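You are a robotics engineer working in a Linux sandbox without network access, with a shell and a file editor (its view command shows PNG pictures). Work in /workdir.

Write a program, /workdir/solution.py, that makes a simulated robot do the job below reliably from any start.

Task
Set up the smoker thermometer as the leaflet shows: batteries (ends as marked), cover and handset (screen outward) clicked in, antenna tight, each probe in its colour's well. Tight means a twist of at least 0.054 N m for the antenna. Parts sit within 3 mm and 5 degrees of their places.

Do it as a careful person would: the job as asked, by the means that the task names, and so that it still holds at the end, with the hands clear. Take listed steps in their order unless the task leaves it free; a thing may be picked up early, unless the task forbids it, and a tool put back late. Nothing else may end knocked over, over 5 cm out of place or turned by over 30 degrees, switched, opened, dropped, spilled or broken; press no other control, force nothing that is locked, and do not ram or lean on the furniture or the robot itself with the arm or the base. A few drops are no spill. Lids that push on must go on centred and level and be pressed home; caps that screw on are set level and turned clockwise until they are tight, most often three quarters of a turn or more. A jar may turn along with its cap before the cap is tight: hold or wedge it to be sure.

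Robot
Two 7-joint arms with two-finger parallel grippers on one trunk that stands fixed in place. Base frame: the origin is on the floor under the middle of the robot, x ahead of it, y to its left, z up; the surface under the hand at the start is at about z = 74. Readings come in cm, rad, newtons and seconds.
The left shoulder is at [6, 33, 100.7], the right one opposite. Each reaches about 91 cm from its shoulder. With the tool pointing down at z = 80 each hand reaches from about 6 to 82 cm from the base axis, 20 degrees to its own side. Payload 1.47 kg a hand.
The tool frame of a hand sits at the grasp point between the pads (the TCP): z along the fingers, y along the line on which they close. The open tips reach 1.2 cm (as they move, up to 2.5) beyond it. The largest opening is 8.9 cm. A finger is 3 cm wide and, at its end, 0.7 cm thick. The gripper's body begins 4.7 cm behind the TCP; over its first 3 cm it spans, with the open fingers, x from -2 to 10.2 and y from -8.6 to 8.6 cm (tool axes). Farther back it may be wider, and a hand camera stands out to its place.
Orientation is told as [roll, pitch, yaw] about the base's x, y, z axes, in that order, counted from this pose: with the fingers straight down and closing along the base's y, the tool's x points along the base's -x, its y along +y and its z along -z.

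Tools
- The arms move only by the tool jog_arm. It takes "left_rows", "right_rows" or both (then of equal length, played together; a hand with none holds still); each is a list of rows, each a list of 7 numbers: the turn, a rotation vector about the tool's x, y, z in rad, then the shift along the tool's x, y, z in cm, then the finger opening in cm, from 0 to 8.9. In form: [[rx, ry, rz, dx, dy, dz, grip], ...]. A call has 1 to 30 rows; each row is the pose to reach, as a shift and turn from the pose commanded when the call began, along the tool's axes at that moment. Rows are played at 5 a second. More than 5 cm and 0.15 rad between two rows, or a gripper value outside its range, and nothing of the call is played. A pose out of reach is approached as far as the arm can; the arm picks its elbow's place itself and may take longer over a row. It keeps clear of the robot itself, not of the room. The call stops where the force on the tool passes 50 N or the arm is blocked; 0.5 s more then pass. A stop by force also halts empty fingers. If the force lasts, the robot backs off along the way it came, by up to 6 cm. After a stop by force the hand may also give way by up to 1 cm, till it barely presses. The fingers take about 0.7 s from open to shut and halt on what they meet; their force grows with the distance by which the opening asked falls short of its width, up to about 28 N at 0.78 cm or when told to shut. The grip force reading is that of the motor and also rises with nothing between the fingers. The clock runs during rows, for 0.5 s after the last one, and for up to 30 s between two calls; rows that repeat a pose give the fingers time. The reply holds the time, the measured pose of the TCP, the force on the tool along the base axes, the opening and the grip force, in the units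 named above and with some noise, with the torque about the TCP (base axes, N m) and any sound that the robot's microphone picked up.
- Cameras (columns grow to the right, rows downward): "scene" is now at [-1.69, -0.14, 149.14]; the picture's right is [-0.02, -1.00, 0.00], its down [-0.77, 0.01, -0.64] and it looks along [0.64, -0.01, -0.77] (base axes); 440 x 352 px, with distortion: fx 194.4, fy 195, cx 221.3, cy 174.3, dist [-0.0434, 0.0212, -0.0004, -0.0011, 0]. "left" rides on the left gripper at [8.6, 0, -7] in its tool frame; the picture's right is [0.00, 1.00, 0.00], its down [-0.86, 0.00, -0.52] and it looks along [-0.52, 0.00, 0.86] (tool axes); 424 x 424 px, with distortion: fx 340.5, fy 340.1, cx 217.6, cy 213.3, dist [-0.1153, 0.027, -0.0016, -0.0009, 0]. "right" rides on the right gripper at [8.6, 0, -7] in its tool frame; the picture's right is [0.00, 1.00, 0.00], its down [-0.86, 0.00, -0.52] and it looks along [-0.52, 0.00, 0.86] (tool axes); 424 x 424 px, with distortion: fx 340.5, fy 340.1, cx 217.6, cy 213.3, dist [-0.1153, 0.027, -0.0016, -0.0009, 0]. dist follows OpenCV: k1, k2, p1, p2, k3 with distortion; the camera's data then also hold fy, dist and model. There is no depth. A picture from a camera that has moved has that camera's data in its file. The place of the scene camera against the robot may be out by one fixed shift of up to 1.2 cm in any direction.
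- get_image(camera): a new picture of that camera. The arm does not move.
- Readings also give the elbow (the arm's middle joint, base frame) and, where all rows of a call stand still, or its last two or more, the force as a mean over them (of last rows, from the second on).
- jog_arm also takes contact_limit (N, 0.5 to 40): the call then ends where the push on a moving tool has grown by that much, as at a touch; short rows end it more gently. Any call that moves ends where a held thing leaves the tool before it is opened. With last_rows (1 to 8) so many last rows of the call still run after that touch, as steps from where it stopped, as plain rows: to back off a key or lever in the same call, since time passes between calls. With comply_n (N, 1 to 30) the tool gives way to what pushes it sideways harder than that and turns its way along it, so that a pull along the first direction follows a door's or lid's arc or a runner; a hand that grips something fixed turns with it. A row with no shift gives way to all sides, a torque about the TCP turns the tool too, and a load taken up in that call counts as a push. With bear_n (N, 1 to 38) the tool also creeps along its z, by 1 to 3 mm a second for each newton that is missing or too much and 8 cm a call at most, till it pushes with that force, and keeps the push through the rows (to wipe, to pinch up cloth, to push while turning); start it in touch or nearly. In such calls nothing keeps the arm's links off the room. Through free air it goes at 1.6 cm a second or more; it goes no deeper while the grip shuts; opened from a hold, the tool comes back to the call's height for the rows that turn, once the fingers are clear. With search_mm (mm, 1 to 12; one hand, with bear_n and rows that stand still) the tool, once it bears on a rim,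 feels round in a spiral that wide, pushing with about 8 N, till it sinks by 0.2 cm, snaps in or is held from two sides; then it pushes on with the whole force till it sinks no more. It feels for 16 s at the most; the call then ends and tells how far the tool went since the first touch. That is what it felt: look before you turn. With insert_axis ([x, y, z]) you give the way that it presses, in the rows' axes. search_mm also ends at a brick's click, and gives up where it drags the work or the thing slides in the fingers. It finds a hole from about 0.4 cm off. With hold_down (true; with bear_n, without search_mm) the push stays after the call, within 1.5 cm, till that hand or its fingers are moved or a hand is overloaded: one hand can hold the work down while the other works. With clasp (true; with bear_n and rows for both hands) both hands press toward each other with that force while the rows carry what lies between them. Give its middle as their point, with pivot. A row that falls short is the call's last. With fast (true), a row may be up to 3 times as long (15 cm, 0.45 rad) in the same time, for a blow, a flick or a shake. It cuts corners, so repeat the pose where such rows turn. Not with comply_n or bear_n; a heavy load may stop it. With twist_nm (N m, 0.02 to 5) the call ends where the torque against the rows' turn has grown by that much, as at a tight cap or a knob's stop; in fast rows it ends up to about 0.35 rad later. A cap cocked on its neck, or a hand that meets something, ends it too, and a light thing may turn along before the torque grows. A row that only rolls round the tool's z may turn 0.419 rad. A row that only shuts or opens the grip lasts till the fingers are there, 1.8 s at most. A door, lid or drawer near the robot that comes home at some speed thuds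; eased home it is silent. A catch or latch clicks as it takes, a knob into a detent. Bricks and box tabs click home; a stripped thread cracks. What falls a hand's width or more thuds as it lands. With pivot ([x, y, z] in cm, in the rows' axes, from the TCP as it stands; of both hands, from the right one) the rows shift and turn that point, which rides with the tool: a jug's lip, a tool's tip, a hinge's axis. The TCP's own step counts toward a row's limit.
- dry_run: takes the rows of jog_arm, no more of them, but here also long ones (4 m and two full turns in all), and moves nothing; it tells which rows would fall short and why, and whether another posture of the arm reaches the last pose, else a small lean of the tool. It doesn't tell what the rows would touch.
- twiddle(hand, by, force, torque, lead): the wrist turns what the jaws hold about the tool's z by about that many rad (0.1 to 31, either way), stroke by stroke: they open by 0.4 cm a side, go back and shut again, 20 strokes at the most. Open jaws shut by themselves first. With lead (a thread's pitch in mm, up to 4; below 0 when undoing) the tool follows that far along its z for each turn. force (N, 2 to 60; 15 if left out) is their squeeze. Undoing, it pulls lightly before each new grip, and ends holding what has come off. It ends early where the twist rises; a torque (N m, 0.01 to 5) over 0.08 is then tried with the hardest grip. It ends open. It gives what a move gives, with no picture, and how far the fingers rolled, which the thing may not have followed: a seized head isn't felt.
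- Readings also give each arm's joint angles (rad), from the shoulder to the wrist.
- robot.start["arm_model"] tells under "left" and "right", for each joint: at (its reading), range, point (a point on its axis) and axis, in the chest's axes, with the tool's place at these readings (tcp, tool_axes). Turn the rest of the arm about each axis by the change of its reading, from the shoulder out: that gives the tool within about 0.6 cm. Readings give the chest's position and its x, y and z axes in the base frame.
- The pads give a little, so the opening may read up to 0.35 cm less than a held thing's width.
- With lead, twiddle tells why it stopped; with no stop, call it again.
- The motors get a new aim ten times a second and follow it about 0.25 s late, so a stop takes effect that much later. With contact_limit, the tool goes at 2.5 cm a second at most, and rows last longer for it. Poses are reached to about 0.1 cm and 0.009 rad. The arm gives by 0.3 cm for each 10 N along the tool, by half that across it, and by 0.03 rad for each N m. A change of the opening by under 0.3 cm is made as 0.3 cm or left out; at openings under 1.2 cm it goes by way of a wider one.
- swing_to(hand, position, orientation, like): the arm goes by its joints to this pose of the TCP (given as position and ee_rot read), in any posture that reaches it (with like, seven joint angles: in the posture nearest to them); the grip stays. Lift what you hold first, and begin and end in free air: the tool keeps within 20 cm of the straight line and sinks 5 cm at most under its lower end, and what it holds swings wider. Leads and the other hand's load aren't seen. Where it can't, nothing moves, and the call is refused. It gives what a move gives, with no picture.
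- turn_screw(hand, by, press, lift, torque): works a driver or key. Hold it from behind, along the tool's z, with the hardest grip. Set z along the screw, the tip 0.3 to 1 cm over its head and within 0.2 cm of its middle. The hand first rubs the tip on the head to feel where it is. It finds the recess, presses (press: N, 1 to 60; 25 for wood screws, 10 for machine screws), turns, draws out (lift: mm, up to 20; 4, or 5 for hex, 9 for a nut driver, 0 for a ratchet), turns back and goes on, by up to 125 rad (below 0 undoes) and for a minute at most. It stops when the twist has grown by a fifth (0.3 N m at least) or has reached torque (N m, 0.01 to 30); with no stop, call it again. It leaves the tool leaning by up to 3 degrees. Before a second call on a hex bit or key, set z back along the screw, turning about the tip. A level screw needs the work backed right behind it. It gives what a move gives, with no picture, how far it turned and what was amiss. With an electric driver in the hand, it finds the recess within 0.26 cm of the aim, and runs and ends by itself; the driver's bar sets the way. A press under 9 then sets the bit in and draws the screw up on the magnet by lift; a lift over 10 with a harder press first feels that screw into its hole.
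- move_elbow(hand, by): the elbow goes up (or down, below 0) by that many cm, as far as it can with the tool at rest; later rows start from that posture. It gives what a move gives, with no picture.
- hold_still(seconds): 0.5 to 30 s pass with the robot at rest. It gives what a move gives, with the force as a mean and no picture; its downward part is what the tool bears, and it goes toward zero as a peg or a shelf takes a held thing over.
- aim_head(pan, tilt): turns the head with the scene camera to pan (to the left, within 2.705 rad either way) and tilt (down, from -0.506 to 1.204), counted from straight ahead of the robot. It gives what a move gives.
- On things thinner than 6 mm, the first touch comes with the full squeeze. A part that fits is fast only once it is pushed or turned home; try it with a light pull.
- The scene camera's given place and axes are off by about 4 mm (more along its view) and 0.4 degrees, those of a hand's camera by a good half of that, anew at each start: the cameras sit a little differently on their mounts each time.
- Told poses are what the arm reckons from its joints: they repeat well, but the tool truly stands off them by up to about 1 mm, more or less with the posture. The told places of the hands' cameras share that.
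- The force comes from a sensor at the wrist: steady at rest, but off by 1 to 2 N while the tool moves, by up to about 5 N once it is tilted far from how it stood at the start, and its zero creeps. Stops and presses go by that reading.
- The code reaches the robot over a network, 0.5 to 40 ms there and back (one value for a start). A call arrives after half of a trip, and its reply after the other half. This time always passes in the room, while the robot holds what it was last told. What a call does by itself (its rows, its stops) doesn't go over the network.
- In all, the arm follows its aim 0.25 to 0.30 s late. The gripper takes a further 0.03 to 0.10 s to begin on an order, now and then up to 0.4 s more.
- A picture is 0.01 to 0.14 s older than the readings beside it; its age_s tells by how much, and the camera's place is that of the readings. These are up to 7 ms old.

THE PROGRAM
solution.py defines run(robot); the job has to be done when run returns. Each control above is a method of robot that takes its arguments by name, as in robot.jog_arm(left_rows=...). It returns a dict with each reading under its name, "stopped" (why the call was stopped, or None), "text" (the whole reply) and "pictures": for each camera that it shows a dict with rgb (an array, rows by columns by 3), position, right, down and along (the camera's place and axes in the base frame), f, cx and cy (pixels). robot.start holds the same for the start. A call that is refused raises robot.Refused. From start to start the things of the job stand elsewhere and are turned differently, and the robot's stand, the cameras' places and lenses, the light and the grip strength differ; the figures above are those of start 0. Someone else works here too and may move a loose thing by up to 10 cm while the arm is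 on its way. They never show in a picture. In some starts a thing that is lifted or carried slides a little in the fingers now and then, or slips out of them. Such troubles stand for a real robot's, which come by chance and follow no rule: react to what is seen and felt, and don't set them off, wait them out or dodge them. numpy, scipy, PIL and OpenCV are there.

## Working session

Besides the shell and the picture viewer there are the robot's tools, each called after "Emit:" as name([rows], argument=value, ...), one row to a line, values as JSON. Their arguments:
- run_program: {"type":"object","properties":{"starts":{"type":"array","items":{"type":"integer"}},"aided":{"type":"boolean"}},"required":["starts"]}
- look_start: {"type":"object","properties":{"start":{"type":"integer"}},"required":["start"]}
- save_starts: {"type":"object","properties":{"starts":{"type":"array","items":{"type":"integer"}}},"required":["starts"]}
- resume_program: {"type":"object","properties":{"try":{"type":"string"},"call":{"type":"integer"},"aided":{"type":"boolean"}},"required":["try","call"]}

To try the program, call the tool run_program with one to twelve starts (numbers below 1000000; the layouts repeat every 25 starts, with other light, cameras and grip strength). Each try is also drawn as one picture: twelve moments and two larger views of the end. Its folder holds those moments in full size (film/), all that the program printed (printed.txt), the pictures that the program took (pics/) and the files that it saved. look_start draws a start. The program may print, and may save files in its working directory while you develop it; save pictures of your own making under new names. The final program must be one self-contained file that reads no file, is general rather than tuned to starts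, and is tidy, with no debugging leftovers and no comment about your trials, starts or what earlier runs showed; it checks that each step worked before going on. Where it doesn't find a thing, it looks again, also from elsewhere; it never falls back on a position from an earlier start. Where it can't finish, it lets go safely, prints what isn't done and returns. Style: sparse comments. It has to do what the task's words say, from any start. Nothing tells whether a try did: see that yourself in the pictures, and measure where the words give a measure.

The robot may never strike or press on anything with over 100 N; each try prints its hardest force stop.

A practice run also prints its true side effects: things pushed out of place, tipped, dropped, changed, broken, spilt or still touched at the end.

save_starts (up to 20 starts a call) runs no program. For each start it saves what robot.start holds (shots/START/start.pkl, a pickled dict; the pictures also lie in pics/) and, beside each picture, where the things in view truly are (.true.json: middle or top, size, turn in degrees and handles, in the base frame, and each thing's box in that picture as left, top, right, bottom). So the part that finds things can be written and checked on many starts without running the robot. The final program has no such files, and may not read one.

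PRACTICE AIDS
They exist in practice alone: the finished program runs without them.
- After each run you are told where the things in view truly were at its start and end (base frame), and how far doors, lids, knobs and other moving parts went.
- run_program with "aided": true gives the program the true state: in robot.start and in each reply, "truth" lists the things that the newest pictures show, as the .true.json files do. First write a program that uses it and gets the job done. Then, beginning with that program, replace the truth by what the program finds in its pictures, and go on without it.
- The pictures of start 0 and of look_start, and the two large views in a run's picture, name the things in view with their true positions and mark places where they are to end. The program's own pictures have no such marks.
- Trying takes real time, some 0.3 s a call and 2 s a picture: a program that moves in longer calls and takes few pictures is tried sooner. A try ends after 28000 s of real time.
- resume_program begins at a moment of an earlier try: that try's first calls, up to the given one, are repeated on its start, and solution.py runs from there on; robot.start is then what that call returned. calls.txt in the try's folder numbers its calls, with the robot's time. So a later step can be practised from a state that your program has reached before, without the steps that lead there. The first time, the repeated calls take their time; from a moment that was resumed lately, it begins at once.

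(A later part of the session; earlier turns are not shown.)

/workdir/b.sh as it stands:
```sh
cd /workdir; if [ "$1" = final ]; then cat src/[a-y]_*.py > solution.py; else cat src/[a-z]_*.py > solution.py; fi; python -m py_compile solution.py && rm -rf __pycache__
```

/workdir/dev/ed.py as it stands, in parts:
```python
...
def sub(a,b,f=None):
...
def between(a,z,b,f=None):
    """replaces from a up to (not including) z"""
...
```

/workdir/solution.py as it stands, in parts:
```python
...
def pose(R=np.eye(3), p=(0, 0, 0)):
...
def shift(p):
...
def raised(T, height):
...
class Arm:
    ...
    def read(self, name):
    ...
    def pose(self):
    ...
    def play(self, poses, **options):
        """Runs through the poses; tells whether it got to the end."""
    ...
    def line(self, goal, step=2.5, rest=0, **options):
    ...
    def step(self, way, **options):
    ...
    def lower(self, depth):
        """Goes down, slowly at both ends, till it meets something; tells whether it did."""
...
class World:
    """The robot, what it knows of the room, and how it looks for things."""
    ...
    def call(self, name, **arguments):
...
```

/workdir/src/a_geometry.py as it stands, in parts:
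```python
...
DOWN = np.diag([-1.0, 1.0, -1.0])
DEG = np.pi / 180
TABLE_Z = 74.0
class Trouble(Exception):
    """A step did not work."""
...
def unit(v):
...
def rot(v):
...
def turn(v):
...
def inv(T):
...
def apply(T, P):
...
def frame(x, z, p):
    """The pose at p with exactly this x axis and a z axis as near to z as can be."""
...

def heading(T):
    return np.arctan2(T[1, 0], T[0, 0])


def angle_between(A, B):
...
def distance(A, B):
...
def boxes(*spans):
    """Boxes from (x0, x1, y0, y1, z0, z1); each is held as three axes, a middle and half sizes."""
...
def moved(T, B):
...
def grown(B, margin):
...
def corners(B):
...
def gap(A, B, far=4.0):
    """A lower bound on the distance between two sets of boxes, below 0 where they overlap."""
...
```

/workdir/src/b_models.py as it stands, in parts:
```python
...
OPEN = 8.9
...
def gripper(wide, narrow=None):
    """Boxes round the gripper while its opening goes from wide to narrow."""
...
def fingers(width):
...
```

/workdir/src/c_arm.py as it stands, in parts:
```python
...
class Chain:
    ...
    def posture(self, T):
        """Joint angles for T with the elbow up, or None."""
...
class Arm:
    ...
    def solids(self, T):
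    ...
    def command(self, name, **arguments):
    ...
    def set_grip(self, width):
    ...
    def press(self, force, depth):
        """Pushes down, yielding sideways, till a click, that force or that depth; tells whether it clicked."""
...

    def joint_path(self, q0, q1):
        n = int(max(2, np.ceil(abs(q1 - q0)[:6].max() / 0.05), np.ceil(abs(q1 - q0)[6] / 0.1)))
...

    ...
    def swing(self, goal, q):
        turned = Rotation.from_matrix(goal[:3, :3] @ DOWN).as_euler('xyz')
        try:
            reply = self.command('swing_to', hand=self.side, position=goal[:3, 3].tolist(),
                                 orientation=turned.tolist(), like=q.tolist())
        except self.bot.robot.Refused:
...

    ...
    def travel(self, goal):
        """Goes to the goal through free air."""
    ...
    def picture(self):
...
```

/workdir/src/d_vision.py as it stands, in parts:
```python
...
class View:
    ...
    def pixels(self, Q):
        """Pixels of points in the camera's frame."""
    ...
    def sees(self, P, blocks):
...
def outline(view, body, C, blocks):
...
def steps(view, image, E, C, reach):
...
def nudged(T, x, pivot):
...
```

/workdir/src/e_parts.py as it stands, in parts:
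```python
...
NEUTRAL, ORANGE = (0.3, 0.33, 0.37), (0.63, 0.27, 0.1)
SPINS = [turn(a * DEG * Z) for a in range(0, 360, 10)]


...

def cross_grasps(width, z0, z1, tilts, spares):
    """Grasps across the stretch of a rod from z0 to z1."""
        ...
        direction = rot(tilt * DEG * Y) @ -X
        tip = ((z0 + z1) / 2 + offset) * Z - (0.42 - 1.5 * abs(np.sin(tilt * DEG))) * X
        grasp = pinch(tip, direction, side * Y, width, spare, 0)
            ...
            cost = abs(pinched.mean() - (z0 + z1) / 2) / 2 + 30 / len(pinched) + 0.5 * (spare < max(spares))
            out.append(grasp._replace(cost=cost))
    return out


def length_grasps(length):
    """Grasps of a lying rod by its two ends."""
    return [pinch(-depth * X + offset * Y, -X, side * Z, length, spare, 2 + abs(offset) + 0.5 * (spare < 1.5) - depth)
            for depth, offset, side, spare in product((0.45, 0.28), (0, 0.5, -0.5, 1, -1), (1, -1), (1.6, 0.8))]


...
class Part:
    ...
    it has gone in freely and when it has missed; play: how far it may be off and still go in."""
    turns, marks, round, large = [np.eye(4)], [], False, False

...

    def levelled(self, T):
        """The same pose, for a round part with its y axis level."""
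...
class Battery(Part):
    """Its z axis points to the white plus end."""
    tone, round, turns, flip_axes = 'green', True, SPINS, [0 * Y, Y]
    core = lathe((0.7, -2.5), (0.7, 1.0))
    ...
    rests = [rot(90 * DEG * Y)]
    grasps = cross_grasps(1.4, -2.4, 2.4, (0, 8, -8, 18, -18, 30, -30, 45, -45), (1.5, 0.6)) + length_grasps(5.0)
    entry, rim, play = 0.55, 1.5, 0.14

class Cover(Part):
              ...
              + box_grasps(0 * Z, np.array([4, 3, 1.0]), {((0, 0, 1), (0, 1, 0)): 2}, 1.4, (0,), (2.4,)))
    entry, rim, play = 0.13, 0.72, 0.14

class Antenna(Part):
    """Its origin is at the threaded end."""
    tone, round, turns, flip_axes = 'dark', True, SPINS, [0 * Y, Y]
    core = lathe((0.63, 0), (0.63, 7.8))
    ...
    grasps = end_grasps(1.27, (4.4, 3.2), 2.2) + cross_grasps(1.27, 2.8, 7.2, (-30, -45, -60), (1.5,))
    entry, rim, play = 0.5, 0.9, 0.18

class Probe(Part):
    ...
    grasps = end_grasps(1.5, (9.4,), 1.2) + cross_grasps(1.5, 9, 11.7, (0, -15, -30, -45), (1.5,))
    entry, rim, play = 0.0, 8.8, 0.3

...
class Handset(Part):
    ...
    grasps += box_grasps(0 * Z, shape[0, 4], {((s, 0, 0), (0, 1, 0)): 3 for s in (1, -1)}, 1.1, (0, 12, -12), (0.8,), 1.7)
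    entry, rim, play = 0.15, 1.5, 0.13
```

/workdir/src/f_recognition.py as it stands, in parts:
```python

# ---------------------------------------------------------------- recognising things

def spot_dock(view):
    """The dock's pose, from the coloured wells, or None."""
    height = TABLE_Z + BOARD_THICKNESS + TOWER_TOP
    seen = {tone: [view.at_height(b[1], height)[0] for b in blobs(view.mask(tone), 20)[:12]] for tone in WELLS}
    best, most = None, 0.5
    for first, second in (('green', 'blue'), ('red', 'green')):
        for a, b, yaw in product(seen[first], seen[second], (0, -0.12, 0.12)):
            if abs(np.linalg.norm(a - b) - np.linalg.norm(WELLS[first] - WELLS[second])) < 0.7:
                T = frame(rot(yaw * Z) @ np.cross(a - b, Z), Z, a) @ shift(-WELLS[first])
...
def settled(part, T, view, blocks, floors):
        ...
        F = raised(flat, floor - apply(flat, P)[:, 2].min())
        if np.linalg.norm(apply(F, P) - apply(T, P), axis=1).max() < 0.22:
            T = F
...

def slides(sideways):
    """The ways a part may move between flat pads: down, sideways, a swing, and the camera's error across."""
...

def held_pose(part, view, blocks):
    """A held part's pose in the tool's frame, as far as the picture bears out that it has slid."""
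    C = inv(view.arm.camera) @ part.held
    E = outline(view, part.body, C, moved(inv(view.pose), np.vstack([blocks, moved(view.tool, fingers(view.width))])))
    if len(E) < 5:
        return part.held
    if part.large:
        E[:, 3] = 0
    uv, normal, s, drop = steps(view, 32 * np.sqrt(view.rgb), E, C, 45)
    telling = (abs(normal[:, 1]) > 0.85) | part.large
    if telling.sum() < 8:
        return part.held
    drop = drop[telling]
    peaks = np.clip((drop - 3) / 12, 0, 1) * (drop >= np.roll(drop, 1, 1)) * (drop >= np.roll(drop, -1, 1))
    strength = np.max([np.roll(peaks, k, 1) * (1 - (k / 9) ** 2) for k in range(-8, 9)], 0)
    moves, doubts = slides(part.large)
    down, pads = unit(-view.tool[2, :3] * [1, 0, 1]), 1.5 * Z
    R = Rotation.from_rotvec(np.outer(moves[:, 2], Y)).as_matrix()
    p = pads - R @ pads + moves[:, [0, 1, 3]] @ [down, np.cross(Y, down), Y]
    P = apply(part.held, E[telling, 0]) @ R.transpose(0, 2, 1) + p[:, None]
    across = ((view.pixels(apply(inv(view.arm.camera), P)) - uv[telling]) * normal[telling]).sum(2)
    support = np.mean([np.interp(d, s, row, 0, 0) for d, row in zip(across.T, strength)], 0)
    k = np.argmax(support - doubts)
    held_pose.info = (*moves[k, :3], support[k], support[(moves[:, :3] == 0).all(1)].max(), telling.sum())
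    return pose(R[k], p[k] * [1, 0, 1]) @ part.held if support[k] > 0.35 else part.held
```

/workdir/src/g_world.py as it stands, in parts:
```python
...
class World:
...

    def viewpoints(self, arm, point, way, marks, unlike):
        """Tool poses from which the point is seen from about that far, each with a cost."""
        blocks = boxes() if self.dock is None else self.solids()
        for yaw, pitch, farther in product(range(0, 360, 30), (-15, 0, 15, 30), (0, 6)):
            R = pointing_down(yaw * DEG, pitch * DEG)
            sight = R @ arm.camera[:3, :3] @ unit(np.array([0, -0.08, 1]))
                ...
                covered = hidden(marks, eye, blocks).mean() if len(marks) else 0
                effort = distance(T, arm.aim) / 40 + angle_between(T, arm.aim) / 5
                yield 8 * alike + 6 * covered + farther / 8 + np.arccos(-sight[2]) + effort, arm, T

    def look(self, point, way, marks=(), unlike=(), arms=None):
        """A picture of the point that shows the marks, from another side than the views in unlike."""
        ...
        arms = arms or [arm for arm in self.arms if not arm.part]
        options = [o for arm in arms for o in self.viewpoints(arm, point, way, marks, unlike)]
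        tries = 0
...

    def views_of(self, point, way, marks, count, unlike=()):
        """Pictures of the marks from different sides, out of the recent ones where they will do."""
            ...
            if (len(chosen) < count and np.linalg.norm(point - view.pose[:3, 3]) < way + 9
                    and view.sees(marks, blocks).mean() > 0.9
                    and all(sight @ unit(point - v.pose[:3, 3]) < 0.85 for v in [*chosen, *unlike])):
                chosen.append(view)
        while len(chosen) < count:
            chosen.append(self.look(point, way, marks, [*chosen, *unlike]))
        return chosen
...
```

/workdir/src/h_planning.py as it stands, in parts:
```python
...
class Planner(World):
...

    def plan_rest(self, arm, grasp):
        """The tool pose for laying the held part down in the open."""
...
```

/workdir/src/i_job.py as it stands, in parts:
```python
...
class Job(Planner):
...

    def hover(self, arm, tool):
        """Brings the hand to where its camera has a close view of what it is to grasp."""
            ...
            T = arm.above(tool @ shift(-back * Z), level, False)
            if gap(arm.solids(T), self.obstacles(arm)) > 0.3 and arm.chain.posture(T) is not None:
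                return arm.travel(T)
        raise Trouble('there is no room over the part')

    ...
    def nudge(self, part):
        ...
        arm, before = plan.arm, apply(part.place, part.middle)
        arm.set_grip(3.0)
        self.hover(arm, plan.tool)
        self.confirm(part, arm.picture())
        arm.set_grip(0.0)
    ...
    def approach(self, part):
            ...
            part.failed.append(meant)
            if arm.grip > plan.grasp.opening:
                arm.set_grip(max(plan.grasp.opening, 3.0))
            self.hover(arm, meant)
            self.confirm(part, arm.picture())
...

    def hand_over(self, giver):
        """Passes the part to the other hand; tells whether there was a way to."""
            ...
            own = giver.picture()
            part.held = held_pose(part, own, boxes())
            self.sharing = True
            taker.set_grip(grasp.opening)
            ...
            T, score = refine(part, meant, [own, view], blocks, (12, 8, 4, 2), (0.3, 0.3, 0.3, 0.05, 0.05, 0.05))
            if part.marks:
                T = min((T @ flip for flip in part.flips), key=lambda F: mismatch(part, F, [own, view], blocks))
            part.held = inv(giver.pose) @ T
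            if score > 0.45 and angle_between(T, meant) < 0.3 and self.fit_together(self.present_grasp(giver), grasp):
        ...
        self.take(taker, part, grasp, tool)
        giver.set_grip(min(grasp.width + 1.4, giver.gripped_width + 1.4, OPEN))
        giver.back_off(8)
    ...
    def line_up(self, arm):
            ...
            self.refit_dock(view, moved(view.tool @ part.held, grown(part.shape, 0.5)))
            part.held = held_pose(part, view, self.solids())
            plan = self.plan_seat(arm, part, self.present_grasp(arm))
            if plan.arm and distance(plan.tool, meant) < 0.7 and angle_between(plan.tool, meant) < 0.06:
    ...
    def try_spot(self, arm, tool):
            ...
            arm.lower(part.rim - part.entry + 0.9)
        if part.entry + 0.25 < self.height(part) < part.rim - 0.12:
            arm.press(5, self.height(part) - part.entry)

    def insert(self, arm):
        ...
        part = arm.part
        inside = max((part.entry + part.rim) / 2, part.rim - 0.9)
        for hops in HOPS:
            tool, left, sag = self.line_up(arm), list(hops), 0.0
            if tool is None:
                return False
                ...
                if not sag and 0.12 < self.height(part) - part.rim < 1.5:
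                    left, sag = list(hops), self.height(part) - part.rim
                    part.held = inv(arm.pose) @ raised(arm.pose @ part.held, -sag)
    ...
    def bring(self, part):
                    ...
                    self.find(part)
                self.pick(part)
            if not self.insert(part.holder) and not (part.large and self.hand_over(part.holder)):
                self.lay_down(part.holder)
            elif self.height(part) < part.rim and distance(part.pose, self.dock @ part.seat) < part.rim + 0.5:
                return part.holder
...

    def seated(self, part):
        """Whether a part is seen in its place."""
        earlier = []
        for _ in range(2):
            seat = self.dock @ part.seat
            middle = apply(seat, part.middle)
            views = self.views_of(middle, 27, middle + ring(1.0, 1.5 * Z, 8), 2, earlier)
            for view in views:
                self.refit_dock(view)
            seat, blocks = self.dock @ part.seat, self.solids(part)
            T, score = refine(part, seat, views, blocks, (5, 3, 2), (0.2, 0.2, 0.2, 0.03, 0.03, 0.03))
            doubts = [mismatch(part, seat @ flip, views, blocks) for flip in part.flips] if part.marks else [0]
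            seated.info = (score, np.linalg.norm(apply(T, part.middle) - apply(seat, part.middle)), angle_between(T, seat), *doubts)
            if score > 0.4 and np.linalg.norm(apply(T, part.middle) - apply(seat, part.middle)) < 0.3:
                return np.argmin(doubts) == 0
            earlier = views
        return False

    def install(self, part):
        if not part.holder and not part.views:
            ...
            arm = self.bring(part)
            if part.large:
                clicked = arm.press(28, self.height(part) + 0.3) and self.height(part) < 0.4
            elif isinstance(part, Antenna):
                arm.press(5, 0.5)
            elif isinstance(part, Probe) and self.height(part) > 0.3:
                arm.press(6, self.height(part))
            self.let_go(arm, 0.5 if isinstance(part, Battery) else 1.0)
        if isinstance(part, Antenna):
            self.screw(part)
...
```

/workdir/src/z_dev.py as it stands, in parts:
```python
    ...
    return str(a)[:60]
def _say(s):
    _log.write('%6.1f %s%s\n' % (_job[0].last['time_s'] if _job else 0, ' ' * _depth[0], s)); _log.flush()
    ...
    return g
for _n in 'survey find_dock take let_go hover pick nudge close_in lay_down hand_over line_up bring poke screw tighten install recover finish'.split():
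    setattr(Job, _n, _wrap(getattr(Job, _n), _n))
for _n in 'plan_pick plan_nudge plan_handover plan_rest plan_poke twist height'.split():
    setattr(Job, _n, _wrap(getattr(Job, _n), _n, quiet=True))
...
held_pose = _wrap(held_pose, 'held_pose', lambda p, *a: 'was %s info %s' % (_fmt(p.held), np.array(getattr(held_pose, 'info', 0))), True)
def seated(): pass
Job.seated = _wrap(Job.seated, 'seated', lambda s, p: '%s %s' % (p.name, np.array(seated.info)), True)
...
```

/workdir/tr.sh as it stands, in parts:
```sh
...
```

```bash
cd /workdir && sh tr.sh 028_start3 592 646 130 | awk '!/<height/ || $0!=p {print} {p=$0}' | sed 's/stopped in row.*/STOP/' | head -90; sh tr.sh 028_start0 640 780 150 | grep -E "height|held_pose|line_up|refit" | uniq | head -50
```

```text
 594.4 . swing_to r p[30 -40.97 108.75] w6.98 F[0.5 -0.1 0] 
 598.1 . swing_to l p[61.14 -1.06 89.95] w5.65 F[0.1 0 0.1] 
 598.1 picture 49 left
 598.1 <refit_dock None T([64.1 4.73 75.2] x[1 0.02 0] z[0 0 1])
 598.1 <held_pose T([-0.01 0 4.54] x[1 0 0] z[0 0 -1]) was T([-0.01 0 4.38] x[1 0 0] z[0 0 -1]) info [0.16 0 0 0.95 0.74 67]
 598.1 <line_up T([61.19 -1.14 86.61] x[1 0.02 0] z[0 0 -1]) 
 599.1 . l 1 p[61.17 -1.13 89.92] w5.65 F[-0.2 -0.2 -0.3] 
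 600.5 . l 4 3.5 p[61.18 -1.12 88.4] w5.65 F[0 0 0.1] 
 601.4 . l 2 p[61.18 -1.13 88.45] w5.65 F[-0.1 0.1 0] 
 603.0 . l 12 2.5 p[61.21 -1.15 88.01] w5.65 F[0.6 -0.1 1] STOP
 604.1 . l 9 2.5 p[61.22 -1.15 88.01] w5.65 F[0.2 -0.3 1.3] STOP
 604.1 <height 1.55 
 605.0 . l 2 p[61.19 -1.12 88.53] w5.65 F[-0.3 0.1 0.3] 
 605.8 . l 1 p[61.05 -1.1 88.47] w5.65 F[0.1 -0.2 0.3] 
 606.5 . l 1 3.5 p[61.06 -1.1 88.49] w5.65 F[-0.1 -0.2 0.4] 
 607.5 . l 2 p[60.94 -1.21 88.47] w5.65 F[-0.1 -0.3 0.6] 
 609.0 . l 12 2.5 p[61.01 -1.22 88.01] w5.65 F[0.1 -0.5 0.9] STOP
 610.1 . l 10 2.5 p[61.01 -1.2 88] w5.65 F[0.3 -0.7 1.4] STOP
 610.1 <height 1.54 
 611.1 . l 2 p[61.01 -1.17 88.54] w5.65 F[0.3 0 0.2] 
 611.9 . l 1 p[61.35 -1.1 88.46] w5.65 F[-0.3 -0.3 0.1] 
 612.6 . l 1 3.5 p[61.34 -1.11 88.47] w5.65 F[0.2 -0.4 0.1] 
 613.5 . l 2 p[61.33 -1.21 88.47] w5.65 F[-0.1 -0.2 0.1] 
 615.0 . l 12 2.5 p[61.36 -1.15 88.01] w5.65 F[0.4 0.1 1] STOP
 616.1 . l 10 2.5 p[61.37 -1.16 88.01] w5.65 F[0.3 0.2 1.2] STOP
 616.1 <height 1.55 
 617.0 . l 2 p[61.35 -1.13 88.49] w5.65 F[0.4 -0.4 0.2] 
 617.8 . l 1 p[61.22 -1.23 88.49] w5.65 F[0.3 0 -0.1] 
 618.5 . l 1 3.5 p[61.11 -1.34 88.48] w5.65 F[-0.1 -0.3 -0.2] 
 619.5 . l 2 p[61.23 -1.22 88.46] w5.65 F[-0.2 -0.2 -0.2] 
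 621.0 . l 12 2.5 p[61.27 -1.26 88] w5.65 F[-0.3 -0.2 1.3] STOP
 622.1 . l 10 2.5 p[61.28 -1.27 88] w5.65 F[0.1 -0.4 1.3] STOP
 622.1 <height 1.54 
 623.2 . l 2 p[61.26 -1.22 88.49] w5.65 F[-0.3 -0.1 0.4] 
 623.9 . l 1 p[61.16 -0.97 88.51] w5.65 F[-0.4 -0.3 0.1] 
 624.7 . l 1 3.5 p[61.18 -0.92 88.51] w5.65 F[-0.1 -0.1 0.1] 
 625.7 . l 2 p[61.19 -1.03 88.36] w5.65 F[0 -0.2 -0.1] 
 627.1 . l 12 2.5 p[61.2 -1.07 88.01] w5.65 F[0.1 -0.5 1.2] STOP
 628.2 . l 10 2.5 p[61.22 -1.09 88.01] w5.65 F[0.4 -0.6 1.2] STOP
 628.2 <height 1.55 
 629.1 . l 2 p[61.19 -1.04 88.48] w5.65 F[0.2 -0.2 -0.2] 
 629.1 >line_up left
 630.5 . l 4 p[61.18 -1.11 90.22] w5.65 F[0 -0.6 0.2] 
 630.5 picture 50 left
 630.5 <refit_dock None T([64.11 4.73 75.2] x[1 0.02 0] z[0 0 1])
 630.5 <held_pose T([-0.01 0 4.54] x[1 0 0] z[0 0 -1]) was T([-0.01 0 4.54] x[1 0 0] z[0 0 -1]) info [0 0 0 0.96 0.96 67]
 630.5 <line_up T([61.19 -1.13 86.61] x[1 0.02 0] z[0 0 -1]) 
 631.5 . l 1 p[61.17 -1.1 90.19] w5.65 F[0 -0.4 0.2] 
 633.1 . l 5 3.5 p[61.18 -1.08 88.37] w5.65 F[0.1 -0.7 0.6] 
 634.0 . l 2 p[61.18 -1.19 88.58] w5.65 F[-0.2 -0.2 -0.2] 
 637.3 . l 12 2.5 p[61.16 -1.21 86.43] w5.65 F[-0.4 -0.3 0.7] STOP
 638.0 . l 1 2.5 p[61.17 -1.21 86.43] w5.65 F[-1.1 0.3 2.6] 
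 638.0 <height -0.03 
 638.0 <insert True 
 638.0 <height -0.03 
 638.0 <bring left 
 638.0 <height -0.03 
 638.0 >press left 28 0.27
 639.2 . l 3 p[61.17 -1.17 86.42] w5.65 F[-2.7 0.7 6.3] 
 640.3 . l 3 p[61.11 -1.16 86.4] w5.65 F[-1.4 0.8 11] 
 641.5 . l 3 p[61.09 -1.14 86.37] w5.65 F[-0.6 0.1 15.3] 
 642.6 . l 3 p[61.08 -1.15 86.37] w5.65 F[-1.2 1 20.1] 
 643.8 . l 3 p[61.08 -1.15 86.36] w5.65 F[-1.7 0.7 24.5] 
 644.9 . l 3 p[61.07 -1.14 86.33] w5.65 F[-1.3 0.4 28.7] 
 644.8 <height 1.49 
 650.9 <height 1.49 
 657.1 <height 1.50 
 663.4 <height 1.42 
 664.4 >line_up left
 665.8 <refit_dock None T([58.92 -0.31 75.2] x[1 0.03 0] z[0 0 1])
 665.8 <held_pose T([-0.37 0 4.89] x[1 0 0] z[0 0 -1]) was T([-0.02 0 4.89] x[1 0 0] z[0 0 -1]) info [0 -0.35 0 0.85 0.52 62]
 665.8 <line_up T([56.46 -6.22 86.95] x[1 0.03 0] z[0 0 -1]) 
 672.1 <height 1.48 
 678.4 <height 1.43 
 684.8 <height 1.53 
 691.0 <height 1.51 
 697.3 <height 1.54 
 703.4 <height 1.50 
 709.5 <height 1.52 
 710.5 >line_up left
 711.8 <refit_dock None T([58.91 -0.35 75.2] x[1 0.03 0] z[0 0 1])
 711.8 <held_pose T([-0.37 0 4.89] x[1 0 0] z[0 0 -1]) was T([-0.37 0 4.89] x[1 0 0] z[0 0 -1]) info [0 0 0 0.92 0.92 62]
 711.8 <line_up T([56.44 -6.25 86.95] x[1 0.03 0] z[0 0 -1]) 
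 718.1 <height 1.51 
 724.2 <height 1.49 
 730.5 <height 1.51 
 737.0 <height 1.49 
 743.3 <height 1.50 
 749.5 <height 1.52 
 755.9 <height 1.51 
 762.3 <height 1.44 
 768.7 <height 1.52 
```

```bash
cd /workdir && grep -nE " (598|599|60[0-5])\.[0-9]" runs/028_start3/calls.txt | cut -c1-140; head -3 runs/028_start3/calls.txt | cut -c1-200; ls dev
```

```text
342:342 598.1 s swing_to
343:343 598.1 s get_image
344:344 599.1 s jog_arm
345:345 600.5 s jog_arm
346:346 601.4 s jog_arm
347:347 603.0 s jog_arm
348:348 604.1 s jog_arm
349:349 605.0 s jog_arm
350:350 605.8 s jog_arm
1 3.9 s swing_to
2 6.0 s swing_to
3 6.0 s get_image
base0.py
cal.pkl
cam0.py
collect.py
ed.py
fitc.py
geo.py
geo_dock.py
hd.py
hv.py
k0.py
lib.py
m1.py
mk.py
ml.py
mont.py
mount0.pkl
sh.py
show2.py
t1.py
t10.py
t11.py
t12.py
t13.py
t14.py
t15.py
t2.py
t3.py
t4.py
t5.py
t6.py
t7.py
t8.py
t9.py
```

```bash
cd /workdir && cat > dev/x1.py <<'E'

def dock_now(job):
    t = [t for t in job.robot.get_image(camera='left')['truth'] if t['name'] == 'thermometer dock']
    return t and (t[0]['centre'][:2], t[0]['yaw'])

def run(robot):
    start = dict(robot.start)
    print([k for k in start if k in ('arm_model', 'pictures')])
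    class B: pass
    job = World.__new__(World); job.robot, job.last, job.clicks = robot, robot.start, 0
    arm = Arm.__new__(Arm); arm.bot, arm.side, arm.part, arm.grip = job, 'left', None, 0.0
    arm.aim = arm.pose
    base = pose(arm.pose[:3, :3], (61.15, -1.22, 88.5))
    print(dock_now(job))
    for mode in ('sweep', 'search'):
        for off in ((0.2, 0.15), (-0.25, 0.1), (0.1, -0.25), (-0.2, -0.2)):
            over = shift([*off, 0]) @ base
            arm.line(over, rest=1); t0 = job.last['time_s']
            hit = arm.lower(1.6); z0 = arm.pose[2, 3]
            if mode == 'sweep':
                c = raised(arm.aim, -0.06)
                a = np.arange(1, 25) * 0.8
                r = 0.36 * np.sqrt(a / a[-1])
                arm.play([shift([rr * np.cos(aa), rr * np.sin(aa), 0]) @ c for rr, aa in zip(r, a)])
                f = arm.read('force'); z1 = arm.pose[2, 3]
                arm.play([c] * 2)
                arm.lower(1.3); msg = '%s %.2f' % (f, z1)
            else:
                r = job.call('jog_arm', left_rows=[[0] * 7] * 2, bear_n=4, search_mm=4); arm.aim = arm.pose
                msg = r['stopped'] or [l for l in r['text'].splitlines() if 'sear' in l or 'touch' in l]
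            print(mode, off, hit, round(z0, 2), arm.pose[:3, 3].round(2), arm.read('force').round(1), 'dt %.1f' % (job.last['time_s'] - t0), msg)
            arm.step((88.5 - arm.aim[2, 3]) * Z, step=0.5)
            print('   dock', dock_now(job))
E
cat src/[a-y]_*.py dev/x1.py > solution.py
```

```text
(no output)
```

Emit:
resume_program(try="028_start3", call=346, aided=true)

```text
start 3: the program ran to its end; ended at 710 s after 61 calls; force stops 0; side effects: dock handset is still touched; picture: runs/029_start3/film.png
truly, at the start (base frame, cm): red probe middle [68.7, -16.0, 81.6], turned -90.0 degrees; yellow probe middle [68.7, -24.0, 81.6], turned -90.0 degrees; green probe middle [68.7, -12.0, 81.6], turned -90.0 degrees; blue probe middle [68.7, -20.0, 81.6], turned -90.0 degrees; battery middle [59.0, 28.4, 75.9], turned -143.0 degrees; battery middle [52.8, 29.6, 75.9], turned 28.0 degrees; battery middle [74.9, 13.0, 75.9], turned -158.0 degrees; battery cover middle [71.2, 30.1, 76.3], turned -166.0 degrees; antenna middle [72.7, 22.0, 79.1], turned -90.0 degrees; handset middle [54.2, -25.0, 76.1], turned -116.0 degrees; thermometer dock middle [64.2, 4.5, 80.4], turned -90.0 degrees; cream prep board middle [64.2, 4.5, 79.2], turned -90.0 degrees
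truly, at the end (base frame, cm): red probe middle [68.4, 3.2, 82.9], turned -78.0 degrees; yellow probe middle [68.4, 0.5, 82.9], turned -29.0 degrees; green probe middle [68.5, -2.4, 82.9], turned -89.0 degrees; blue probe middle [68.5, -5.4, 82.9], turned -89.0 degrees; battery cover middle [64.0, 9.1, 78.4], turned -89.0 degrees; antenna middle [67.8, 14.5, 81.9], turned -90.0 degrees; handset middle [61.3, -1.2, 84.0], turned 92.0 degrees; thermometer dock middle [64.1, 4.6, 80.4], turned -89.0 degrees; cream prep board middle [64.2, 4.5, 79.2], turned -90.0 degrees; thermometer leaflet middle [90.9, 9.6, 87.3], turned -95.0 degrees
['pictures', 'arm_model']
([64.1, 4.7], -89.0)
sweep (0.2, 0.15) True 88.0 [61.36 -1.03 87.98] [-0.3  0.2  1.2] dt 11.9 [-3.4 -1.4 -0.3] 87.90
   dock ([64.1, 4.7], -89.0)
sweep (-0.25, 0.1) True 88.0 [60.98 -1.09 88.  ] [ 0.3 -0.4  0.9] dt 11.1 [ 0.3 -1.9  0.8] 87.94
   dock ([64.1, 4.7], -89.0)
sweep (0.1, -0.25) True 88.02 [61.33 -1.41 87.83] [ 0.2  1.  -0.3] dt 11.0 [-3.1  1.   1. ] 87.92
   dock ([64.1, 4.6], -89.0)
sweep (-0.2, -0.2) True 88.03 [60.99 -1.42 87.98] [0.  0.8 1.3] dt 11.8 [-0.1 -0.2 -0.1] 87.97
   dock ([64.1, 4.6], -89.0)
search (0.2, 0.15) True 87.99 [61.3  -1.27 86.39] [ 0.6 -0.4  1.2] dt 8.3 stopped in row 2 (left hand): it sank and bears again, or is held from two sides; the commanded pose is now the measured one
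   dock ([64.1, 4.6], -89.0)
search (-0.25, 0.1) True 88.0 [61.2  -1.4  86.44] [-0.2 -0.6  1.2] dt 19.0 stopped in row 2 (left hand): it sank and bears again, or is held from two sides; the commanded pose is now the measured one
   dock ([64.1, 4.6], -89.0)
search (0.1, -0.25) True 88.03 [61.38 -1.35 86.43] [ 0.1 -0.2  0.8] dt 8.8 stopped in row 2 (left hand): it sank and bears again, or is held from two sides; the commanded pose is now the measured one
   dock ([64.1, 4.6], -89.0)
search (-0.2, -0.2) True 87.99 [61.31 -1.24 86.41] [-0.1 -0.1  1.2] dt 9.0 stopped in row 2 (left hand): it sank and bears again, or is held from two sides; the commanded pose is now the measured one
   dock ([64.1, 4.6], -89.0)
```

```bash
cd /workdir && cat > dev/hops.py <<'E'
import sys,glob,re
for f in sorted(glob.glob(f'/workdir/runs/{sys.argv[1]}*/trace.txt')):
    out=[];cur=None
    for l in open(f):
        m=re.search(r'>install (\w+)',l)
        if m: out.append('| '+m[1][:3]+':')
        m=re.search(r'<try_spot.* (\S+) *$',l)
        if m: out.append(m[1])
        m=re.search(r'<height (\S+)',l)
        if m and len(sys.argv)>2 and (not out or out[-1]!=m[1]): out.append(m[1])
        if '>examine' in l: out.append('E')
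        if '>hand_over' in l: out.append('H')
        if '>lay_down' in l: out.append('L')
        if '>nudge' in l: out.append('N')
        if '<press True' in l: out.append('click')
        if '!install' in l: out.append('!!')
    print(f.split('/')[-2][4:],' '.join(out)[:int(sys.argv[2]) if len(sys.argv)>2 else 400])
E
python dev/hops.py 028 260; sh tr.sh 028_start2 130 260 170 | grep -vE "^ *[0-9.]+ \. " | grep -B14 -A6 "no way" | head -40
```

```text
start0 | bat: 0.62 click | bat: 0.58 click | bat: 0.52 click | bat: | cov: 0.60 0.16 click 0.01 | ant: 0.74 0.90 0.75 0.55 | red: -0.05 | yel: -0.01 | gre: -0.08 | blu: -0.04 | han: H 6.08 1.78 1.50 1.51 1.49 1.50 1.42 1.48 1.43 1.53 1.51 1.54 1.50 1.52 1.51 1.49 1.5
start13 | bat: 0.62 click | bat: 0.56 click | bat: 0.49 click | bat: | bat: | cov: 0.11 click -0.03 | ant: 0.80 0.88 0.95 0.45 | red: -0.04 | yel: 0.00 | gre: 0.02 | blu: -0.01 | han: 0.13 click 0.02
start2 | bat: 0.55 click | bat: 1.27 0.44 click | bat: N !! | bat: 0.63 click | cov: 0.44 0.18 click 0.03 | ant: 0.91 0.93 0.92 0.43 | red: 0.02 | yel: 0.09 | gre: 0.12 | blu: 0.06 | han: H 5.85 -0.02 click -0.14
start3 | bat: 0.54 click | bat: 0.75 click | bat: 0.49 click | cov: 0.15 click 0.01 | ant: 0.80 0.88 0.82 0.84 0.93 0.46 | red: 0.05 | yel: -0.08 | gre: -0.06 | blu: 0.01 | han: H 6.09 1.55 1.54 1.55 1.54 1.55 -0.03 | han: H L 1.61 1.59 1.64 1.50 1.46 1.42 1.45 1.46 
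start5 | bat: 0.54 click | bat: 0.57 click | bat: 0.62 click | cov: 0.97 0.72 0.75 0.71 0.57 0.11 click -0.04 | ant: 0.81 1.01 0.52 | red: 0.05 | yel: -0.00 | gre: 0.03 | blu: -0.02 | han: !! | han: H 7.53 !! | han: H 6.07 !! | han: !!
start7 | bat: 0.52 click | bat: 0.85 0.46 click | bat: 0.58 click | cov: 0.16 click 0.01 | ant: 0.82 0.75 0.44 | red: 0.00 | yel: 0.00 | gre: 10.75 10.73 10.76 10.75 10.76 7.46 7.42 | blu: -0.00 | han: H 6.17 -0.12 !! | han: H 6.06 1.65 1.50 1.47 1.48 1.49 1.48 -0.10
 192.0 <confirm None T([75.5 14.09 75.9] x[0 0 -1] z[0.15 0.99 0])
 192.0 <plan_pick Choice(20.4 left T([74.64 14.22 77.94] x[0.64 -0.1 0.77] z[0.76 -0.12 -0.64]) open 6.6) 
 192.0 >hover left T([74.64 14.22 77.94] x[0.64 -0.1 0.77] z[0.76 -0.12 -0.64])
 197.5 picture 28 left
 197.5 >confirm battery view28
 197.5 <confirm None T([75.52 14.11 75.69] x[0 0.02 -1] z[0.14 0.99 0.02])
 197.5 <plan_pick Choice(inf None None open None) 
 197.5 >nudge battery
 197.5 <plan_pick Choice(19.7 left T([74.95 17.17 77.67] x[0.99 -0.14 0] z[0 0.02 -1]) open 6.6) 
 197.5 <plan_pick Choice(inf None None open None) 
 197.5 <plan_pick Choice(10.1 left T([76.03 20.61 78.11] x[-0.19 -0.94 0.28] z[0.12 -0.31 -0.94]) open 2.9) 
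 197.5 <plan_pick Choice(5.1 left T([76.23 21.78 77.94] x[-0.17 -0.98 0.11] z[0.15 -0.14 -0.98]) open 2.9) 
 197.5 <plan_pick Choice(3.3 left T([76.44 23.02 77.74] x[0.14 0.99 0.02] z[0.18 0 -0.98]) open 2.9) 
 197.5 <plan_pick Choice(3.3 left T([76.72 25 77.74] x[0.14 0.99 0.02] z[0.18 0 -0.98]) open 2.9) 
 197.5 !plan_nudge Trouble('no way to grasp the battery')
 197.5 !nudge Trouble('no way to grasp the battery')
 197.5 !pick Trouble('no way to grasp the battery')
 197.5 !bring Trouble('no way to grasp the battery')
 197.5 !install Trouble('no way to grasp the battery')
 197.5 >recover battery no way to grasp the battery
 197.5 >install battery
 197.5 >find battery
 197.5 >inspect battery [75.41 13.36 75.68] [T([75.52 14.11 75.69] x[0 0.02 -1] z[0.14 0.99 0.02])]
 214.3 picture 29 left
 216.8 picture 30 left
 216.8 <inspect True T([75.47 14.12 75.87] x[0 0.01 -1] z[0.14 0.99 0.01])
```

```bash
cd /workdir && PYTHONPATH=dev python - <<'E'
from ed import *
# euler angles
sub('''def heading(T):''','''def roll_pitch_yaw(T):
    yaw = heading(T[:3, :3] @ DOWN)
    R = rot(-yaw * Z) @ T[:3, :3] @ DOWN
    return [float(a) for a in (np.arctan2(-R[1, 2], R[1, 1]), np.arctan2(-R[2, 0], R[0, 0]), yaw)]


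def heading(T):''')
sub('''        turned = Rotation.from_matrix(goal[:3, :3] @ DOWN).as_euler('xyz')
''','')
sub('orientation=turned.tolist()','orientation=roll_pitch_yaw(goal)')
# search
sub('''    def joint_path(self, q0, q1):''','''    def feel_round(self):
        """Bears lightly on a rim and circles till the held part sinks in."""
        self.command('jog_arm', **{f'{self.side}_rows': [[0, 0, 0, 0, 0, 0, self.grip]] * 2}, bear_n=4, search_mm=4,
                     insert_axis=(-self.aim[2, :3]).tolist())
        self.aim = pose(self.aim[:3, :3], self.pose[:3, 3])

    def joint_path(self, q0, q1):''')
sub('''        if part.entry + 0.25 < self.height(part) < part.rim - 0.12:
            arm.press(5, self.height(part) - part.entry)
''','''        if part.snug and part.entry + 0.2 < self.height(part) < part.rim + 0.3:
            arm.feel_round()
        for _ in range(3):
            before = self.height(part)
            if not part.entry + 0.25 < before < part.rim - 0.12:
                break
            arm.press(5, before - part.entry)
            if before - self.height(part) < 1:
                break
''')
sub('''        inside = max((part.entry + part.rim) / 2, part.rim - 0.9)
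        for hops in HOPS:
            tool, left, sag = self.line_up(arm), list(hops), 0.0
''','''        inside = (part.entry + min(part.rim, 3)) / 2
        for attempt, hops in enumerate(HOPS):
            if attempt:
                arm.step(3 * Z, step=1)
                self.examine(arm)
            tool, left, sag = self.line_up(arm), hops[:3] if part.snug else hops[:], 0.0
''')
sub('''                    left, sag = list(hops), self.height(part) - part.rim''','''                    left, sag = [hops[0]] + left, self.height(part) - part.rim''')
sub('''            part.held = held_pose(part, view, self.solids())
            plan = self.plan_seat''','''            if part.large:
                held = held_pose(part, view, self.solids())
                if held is None:
                    self.examine(arm)
                    meant = arm.aim
                else:
                    part.held = held
            plan = self.plan_seat''')
sub('''            part.held = held_pose(part, own, boxes())
''','')
sub('''            if part.marks:
                T = min((T @ flip for flip in part.flips), key=lambda F: mismatch(part, F, [own, view], blocks))
''','')
sub('giver.set_grip(min(grasp.width + 1.4, giver.gripped_width + 1.4, OPEN))','giver.set_grip(min(giver.gripped_width + 1.4, OPEN))')
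sub('''    def hand_over(self, giver):''','''    def examine(self, arm):
        """Shows the held part to the other hand's camera, to learn how it lies in the fingers."""
        part, other = arm.part, self.other(arm)
        arm.travel(self.plan_show(arm))
        views, blocks = [arm.picture()], moved(arm.pose, np.vstack([gripper(OPEN)[:3], fingers(arm.width)]))
        self.sharing = True
        for _ in range(2):
            T = arm.pose @ part.held
            marks = apply(T, corners(grown(part.shape, 0.15))).reshape(-1, 3)
            for _ in range(2):
                views.append(self.look(apply(T, part.middle), 23, marks, views[1:], [other], part.facing(T)))
            found = slid_pose(part, T, arm.pose, views, blocks)
            part.held = inv(arm.pose) @ found
            if part.facing(T) is None or part.facing(T) @ part.facing(found) > 0:
                break
        self.sharing = False

    def hand_over(self, giver):''')
sub('''                self.pick(part)
            if not self.insert''','''                self.pick(part)
                if isinstance(part, Handset):
                    self.examine(part.holder)
            if not self.insert''')
sub('''    def plan_rest(self, arm, grasp):''','''    def plan_show(self, arm):
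        """A pose that holds a part out toward the other hand, with the pads level."""
        toward = unit(self.other(arm).chain.shoulder - arm.chain.shoulder)
        poses = [turn(yaw * DEG * Z) @ frame(sense * X, toward, (0, 0, 0)) for yaw in (0, 25, -25) for sense in (1, -1)]
        for T in poses:
            T = shift((42, 0, TABLE_Z + 20) - apply(T @ arm.part.held, arm.part.middle)) @ T
            if self.can_take(arm, T) and gap(arm.solids(T), self.solids()) > 3:
                return T
        raise Trouble(f'no way to show the {arm.part.name}')

    def plan_rest(self, arm, grasp):''')
# vision of held parts
between('def slides(sideways):',None,'''def held_pose(part, view, blocks):
    """A large held part's pose in the tool's frame from that hand's own picture, or None."""
    C = inv(view.arm.camera) @ part.held
    E = outline(view, part.body, C, moved(inv(view.pose), np.vstack([blocks, moved(view.tool, fingers(view.width))])))
    if len(E) < 20:
        return None
    E[:, 3] = 0
    uv, normal, s, drop = steps(view, 32 * np.sqrt(view.rgb), E, C, 45)
    peaks = np.clip((drop - 3) / 12, 0, 1) * (drop >= np.roll(drop, 1, 1)) * (drop >= np.roll(drop, -1, 1))
    strength = np.max([np.roll(peaks, k, 1) * (1 - (k / 9) ** 2) for k in range(-8, 9)], 0)
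    down = unit(-view.tool[2, :3] * [1, 0, 1])
    R = Rotation.from_rotvec(np.outer(SLIDES[:, 2], Y)).as_matrix()
    p = PADS - R @ PADS + SLIDES[:, [0, 1, 3]] @ [down, np.cross(Y, down), Y]
    P = apply(part.held, E[:, 0]) @ R.transpose(0, 2, 1) + p[:, None]
    across = ((view.pixels(apply(inv(view.arm.camera), P)) - uv) * normal).sum(2)
    support = np.mean([np.interp(d, s, row, 0, 0) for d, row in zip(across.T, strength)], 0)
    k = np.argmax(support - (SLIDES != 0) @ [0.08, 0.1, 0.15, 0] - abs(SLIDES) @ [0.12, 0.25, 0.8, 0.1])
    held_pose.info = (*SLIDES[k, :3], support[k], support[(SLIDES[:, :3] == 0).all(1)].max(), len(E))
    return pose(R[k], p[k] * [1, 0, 1]) @ part.held if support[k] > 0.5 else None


def slid_pose(part, T, tool, views, blocks):
    """The pose, near T, to which a part has slid between the pads of a tool."""
    pads, fits = tool @ shift(PADS), []
    for swing, sink in product((0, 0.25, -0.25, 0.5, -0.5), (0, 0.8)):
        F, counts = fit(views, part.body, nudged(T, [0, 0, sink, 0, swing, 0], pads),
                        (0.6, 0.03, 0.6, 0.002, 0.15, 0.002), blocks, (14, 9, 5, 3, 2), pads)
        fits.append((likeness(part, F, counts, views, blocks) - 0.1 * angle_between(F, T), F))
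    score, F = max(fits, key=lambda f: f[0])
    slid_pose.info = (score, distance(F, T), angle_between(F, T), *([mismatch(part, F @ flip, views, blocks) for flip in part.flips] if part.marks else []))
    if score < 0.45:
        raise Trouble(f"can't make out how the {part.name} lies in the fingers")
    if isinstance(part, Handset):
        F = min((F @ flip for flip in part.flips), key=lambda G: mismatch(part, G, views, blocks))
    return F
''')
sub('''# ---------------------------------------------------------------- recognising things

''','''# ---------------------------------------------------------------- recognising things

PADS = 1.5 * Z
# How a part may move between the pads: down, sideways and by a swing; last, the camera's error across.
SLIDES = np.array([(sink, *aside, error) for sink, aside, error in product(
    np.arange(-3, 40) * 0.04, [(0, k * 0.025) for k in range(-20, 21)] + [(k * 0.05, 0) for k in range(-12, 13)],
    (0, -0.08, 0.08))])


''')
sub('''        if np.linalg.norm(apply(F, P) - apply(T, P), axis=1).max() < 0.22:''','''        lift = apply(F, P)[:, 2] - apply(T, P)[:, 2]
        if -0.22 < lift.min() and lift.max() < 0.42:''')
sub('''turns, marks, round, large = [np.eye(4)], [], False, False''','''turns, marks, round, large, snug, proof = [np.eye(4)], [], False, False, False, 0.6''')
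sub('''    def levelled(self, T):''','''    def facing(self, T):
        """The way that the side faces from which the part has to be seen, if there is one."""
        return None

    def levelled(self, T):''')
sub("entry, rim, play = 0.13, 0.72, 0.14","entry, rim, play, snug = 0.13, 0.72, 0.2, True")
sub("entry, rim, play = 0.5, 0.9, 0.18","entry, rim, play, snug = 0.5, 0.9, 0.2, True")
sub("entry, rim, play = 0.0, 8.8, 0.3","entry, rim, play, proof = 0.0, 8.8, 0.3, 0.3")
sub("    entry, rim, play = 0.15, 1.5, 0.13\n","""    entry, rim, play, snug = 0.1, 1.5, 0.2, True

    def facing(self, T):
        return -T[:3, 0]
""")
# looking with a facing
sub('def viewpoints(self, arm, point, way, marks, unlike):','def viewpoints(self, arm, point, way, marks, unlike, facing):')
sub('''        blocks = boxes() if self.dock is None else self.solids()
''','''        blocks = boxes() if self.dock is None else self.solids()
        blocks = np.vstack([blocks] + [a.solids(a.aim) for a in self.arms if a.part])
''')
sub('''                effort = distance(T, arm.aim) / 40''','''                covered += 0 if facing is None else max(0, 0.7 + sight @ facing)
                effort = distance(T, arm.aim) / 40''')
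sub('def look(self, point, way, marks=(), unlike=(), arms=None):','def look(self, point, way, marks=(), unlike=(), arms=None, facing=None):')
sub('self.viewpoints(arm, point, way, marks, unlike)]','self.viewpoints(arm, point, way, marks, unlike, facing)]')
sub('def views_of(self, point, way, marks, count, unlike=()):','def views_of(self, point, way, marks, count, unlike=(), facing=None):')
sub('''                    and view.sees(marks, blocks).mean() > 0.9
''','''                    and view.sees(marks, blocks).mean() > 0.9 and (facing is None or sight @ facing < -0.5)
''')
sub('self.look(point, way, marks, [*chosen, *unlike]))','self.look(point, way, marks, [*chosen, *unlike], facing=facing))')
between('''    def seated(self, part):''','''    def install(''','''    def seated(self, part):
        """Whether a part is seen in its place, and the right way round."""
        views = []
        for _ in range(2):
            seat = self.dock @ part.seat
            marks = apply(seat, corners(grown(part.shape, 0.15))).reshape(-1, 3)
            views = self.views_of(apply(seat, part.middle), 27, marks[marks[:, 2] > marks[:, 2].max() - 1.4], 2, views,
                                  part.facing(seat))
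            for view in views:
                self.refit_dock(view)
            seat, blocks = self.dock @ part.seat, self.solids(part)
            T, score = refine(part, seat, views, blocks, (5, 3, 2), (0.2, 0.2, 0.2, 0.03, 0.03, 0.03))
            seated.info = (score, np.linalg.norm(apply(T, part.middle) - apply(seat, part.middle)), angle_between(T, seat), *([mismatch(part, seat @ flip, views, blocks) for flip in part.flips] if part.marks else []))
            if score > part.proof and np.linalg.norm(apply(T, part.middle) - apply(seat, part.middle)) < 0.35:
                return not isinstance(part, Handset) or np.argmin(
                    [mismatch(part, seat @ flip, views, blocks) for flip in part.flips]) == 0
        return False

''')
# hover with an opening
sub('''    def hover(self, arm, tool):''','''    def hover(self, arm, tool, opening=3.0):''')
sub('''            if gap(arm.solids(T), self.obstacles(arm)) > 0.3 and arm.chain.posture(T) is not None:
                return arm.travel(T)
''','''            if gap(moved(T, gripper(opening)), self.obstacles(arm)) > 0.3 and arm.chain.posture(T) is not None:
                arm.set_grip(min(arm.grip, opening))
                arm.travel(T)
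                return arm.set_grip(opening)
''')
sub('''            if arm.grip > plan.grasp.opening:
                arm.set_grip(max(plan.grasp.opening, 3.0))
            self.hover(arm, meant)''','''            self.hover(arm, meant, max(plan.grasp.opening, 3.0))''')
sub('''        arm.set_grip(3.0)
        self.hover(arm, plan.tool)
        self.confirm''','''        self.hover(arm, plan.tool)
        self.confirm''')
sub('''        arm.set_grip(3.0)
        self.hover(arm, plan.tool)
        self.refit_dock''','''        self.hover(arm, plan.tool)
        self.refit_dock''')
# finer battery grasps
sub('''def cross_grasps(width, z0, z1, tilts, spares):''','''def cross_grasps(width, z0, z1, tilts, spares, depth=0.42):''')
sub('''(0.42 - 1.5 * abs(np.sin(tilt * DEG))) * X''','''(depth - 1.5 * abs(np.sin(tilt * DEG))) * X''')
sub('''            out.append(grasp._replace(cost=cost))''','''            out.append(grasp._replace(cost=cost + 8 * (0.42 - depth)))''')
sub('''side * Z, length, spare, 2 + abs(offset) + 0.5 * (spare < 1.5) - depth)
            for depth, offset, side, spare in product((0.45, 0.28), ''','''side * Z, length, spare, 4 + abs(offset) + (spare < 1.5) - 5 * depth)
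            for depth, offset, side, spare in product((0.45, 0.3, 0.15), ''')
sub('''    grasps = cross_grasps(1.4, -2.4, 2.4, (0, 8, -8, 18, -18, 30, -30, 45, -45), (1.5, 0.6)) + length_grasps(5.0)
''','''    grasps = (cross_grasps(1.4, -2.4, 2.4, (0, 8, -8, 18, -18, 30, -30, 45, -45), (1.5, 0.6))
              + cross_grasps(1.4, -2.4, 2.4, (0, 12, -12), (0.9,), 0.24) + length_grasps(5.0))
''')
sub('''    tone, round, turns, flip_axes = 'green', True, SPINS, [0 * Y, Y]''','''    tone, round, turns, flip_axes = 'green', True, spins(5), [0 * Y, Y]''')
sub('''SPINS = [turn(a * DEG * Z) for a in range(0, 360, 10)]
''','''

def spins(step):
    return [turn(a * DEG * Z) for a in range(0, 360, step)]
''')
sub("'dark', True, SPINS,","'dark', True, spins(10),")
sub("True, SPINS, [0 * Y, Y]","True, spins(10), [0 * Y, Y]")
s=open('/workdir/src/z_dev.py').read()
s=s.replace("pick nudge close_in","pick nudge examine close_in")
s=s.replace("def seated(): pass","""slid_pose = _wrap(slid_pose, 'slid_pose', lambda *a: 'info %s' % np.array(slid_pose.info), True)
Job.try_spot = _wrap(Job.try_spot, 'try_spot', lambda s, a, t: '%.2f' % _height(s, a.part), True)
Arm.feel_round = _wrap(Arm.feel_round, 'feel_round')
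def seated(): pass""")
s=s.replace("plan_poke twist height","plan_poke twist").replace("def _say(s):","_height = Job.height\ndef _say(s):")
open('/workdir/src/z_dev.py','w').write(s)
s=open('/workdir/dev/hops.py').read()
s=s.replace("        if '>examine'","        if '>feel_round' in l: out.append('~')\n        if '>examine'")
open('/workdir/dev/hops.py','w').write(s)
E
sh b.sh; cd dev; timeout 550 python t12.py 101,102,104,106,115,119
```

```text
102 bat:r5/21>0 bat:l4/0>0 bat:l5/5>5 cov:l3/8>8 ant:l3/8>8 red:r3/0>0 yel:r3/0>0 gre:r3/0>0 blu:r2/0>0 han:r9/0>X 20s
101 bat:l4/0>0 bat:l4/9>8 bat:NUDGE right 6 lean 24 way [ 0.1  3.6 -0. ] bat:r23/10>X cov:l3/0>0 ant:l1/0>0 red:r2/0>0 yel:r2/0>0 gre:r2/0>0 blu:r2/0>0 han:r8/12>X 28s
104 bat:l3/0>0 bat:l4/0>0 bat:l9/10>0 cov:l3/0>0 ant:l1/0>0 red:r5/16>16 yel:r5/8>8 gre:r4/8>8 blu:r3/0>0 han:r6/1>X 19s
106 bat:l4/2>0 bat:l3/0>0 bat:l9/14>12 cov:l3/1>8 ant:l2/0>0 red:r4/8>8 yel:r5/8>8 gre:r4/8>8 blu:r4/0>0 han:r9/0>X 11s
115 bat:l8/30>30 bat:l3/0>0 bat:l19/5>X cov:l2/0>0 ant:l1/0>0 red:r3/0>0 yel:r3/0>0 gre:r3/0>0 blu:r2/0>0 han:NUDGE right 2 lean 17 way [-3.5  0.9  0. ] han:r8/0>X 32s
119 bat:l4/0>0 bat:l5/1>0 bat:NUDGE right 6 lean 31 way [-0.1  9.6  0. ] bat:l20/15>X cov:l3/0>0 ant:l2/0>0 red:r4/8>8 yel:r5/8>8 gre:r4/8>8 blu:r4/0>0 han:l8/1>X 37s
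```

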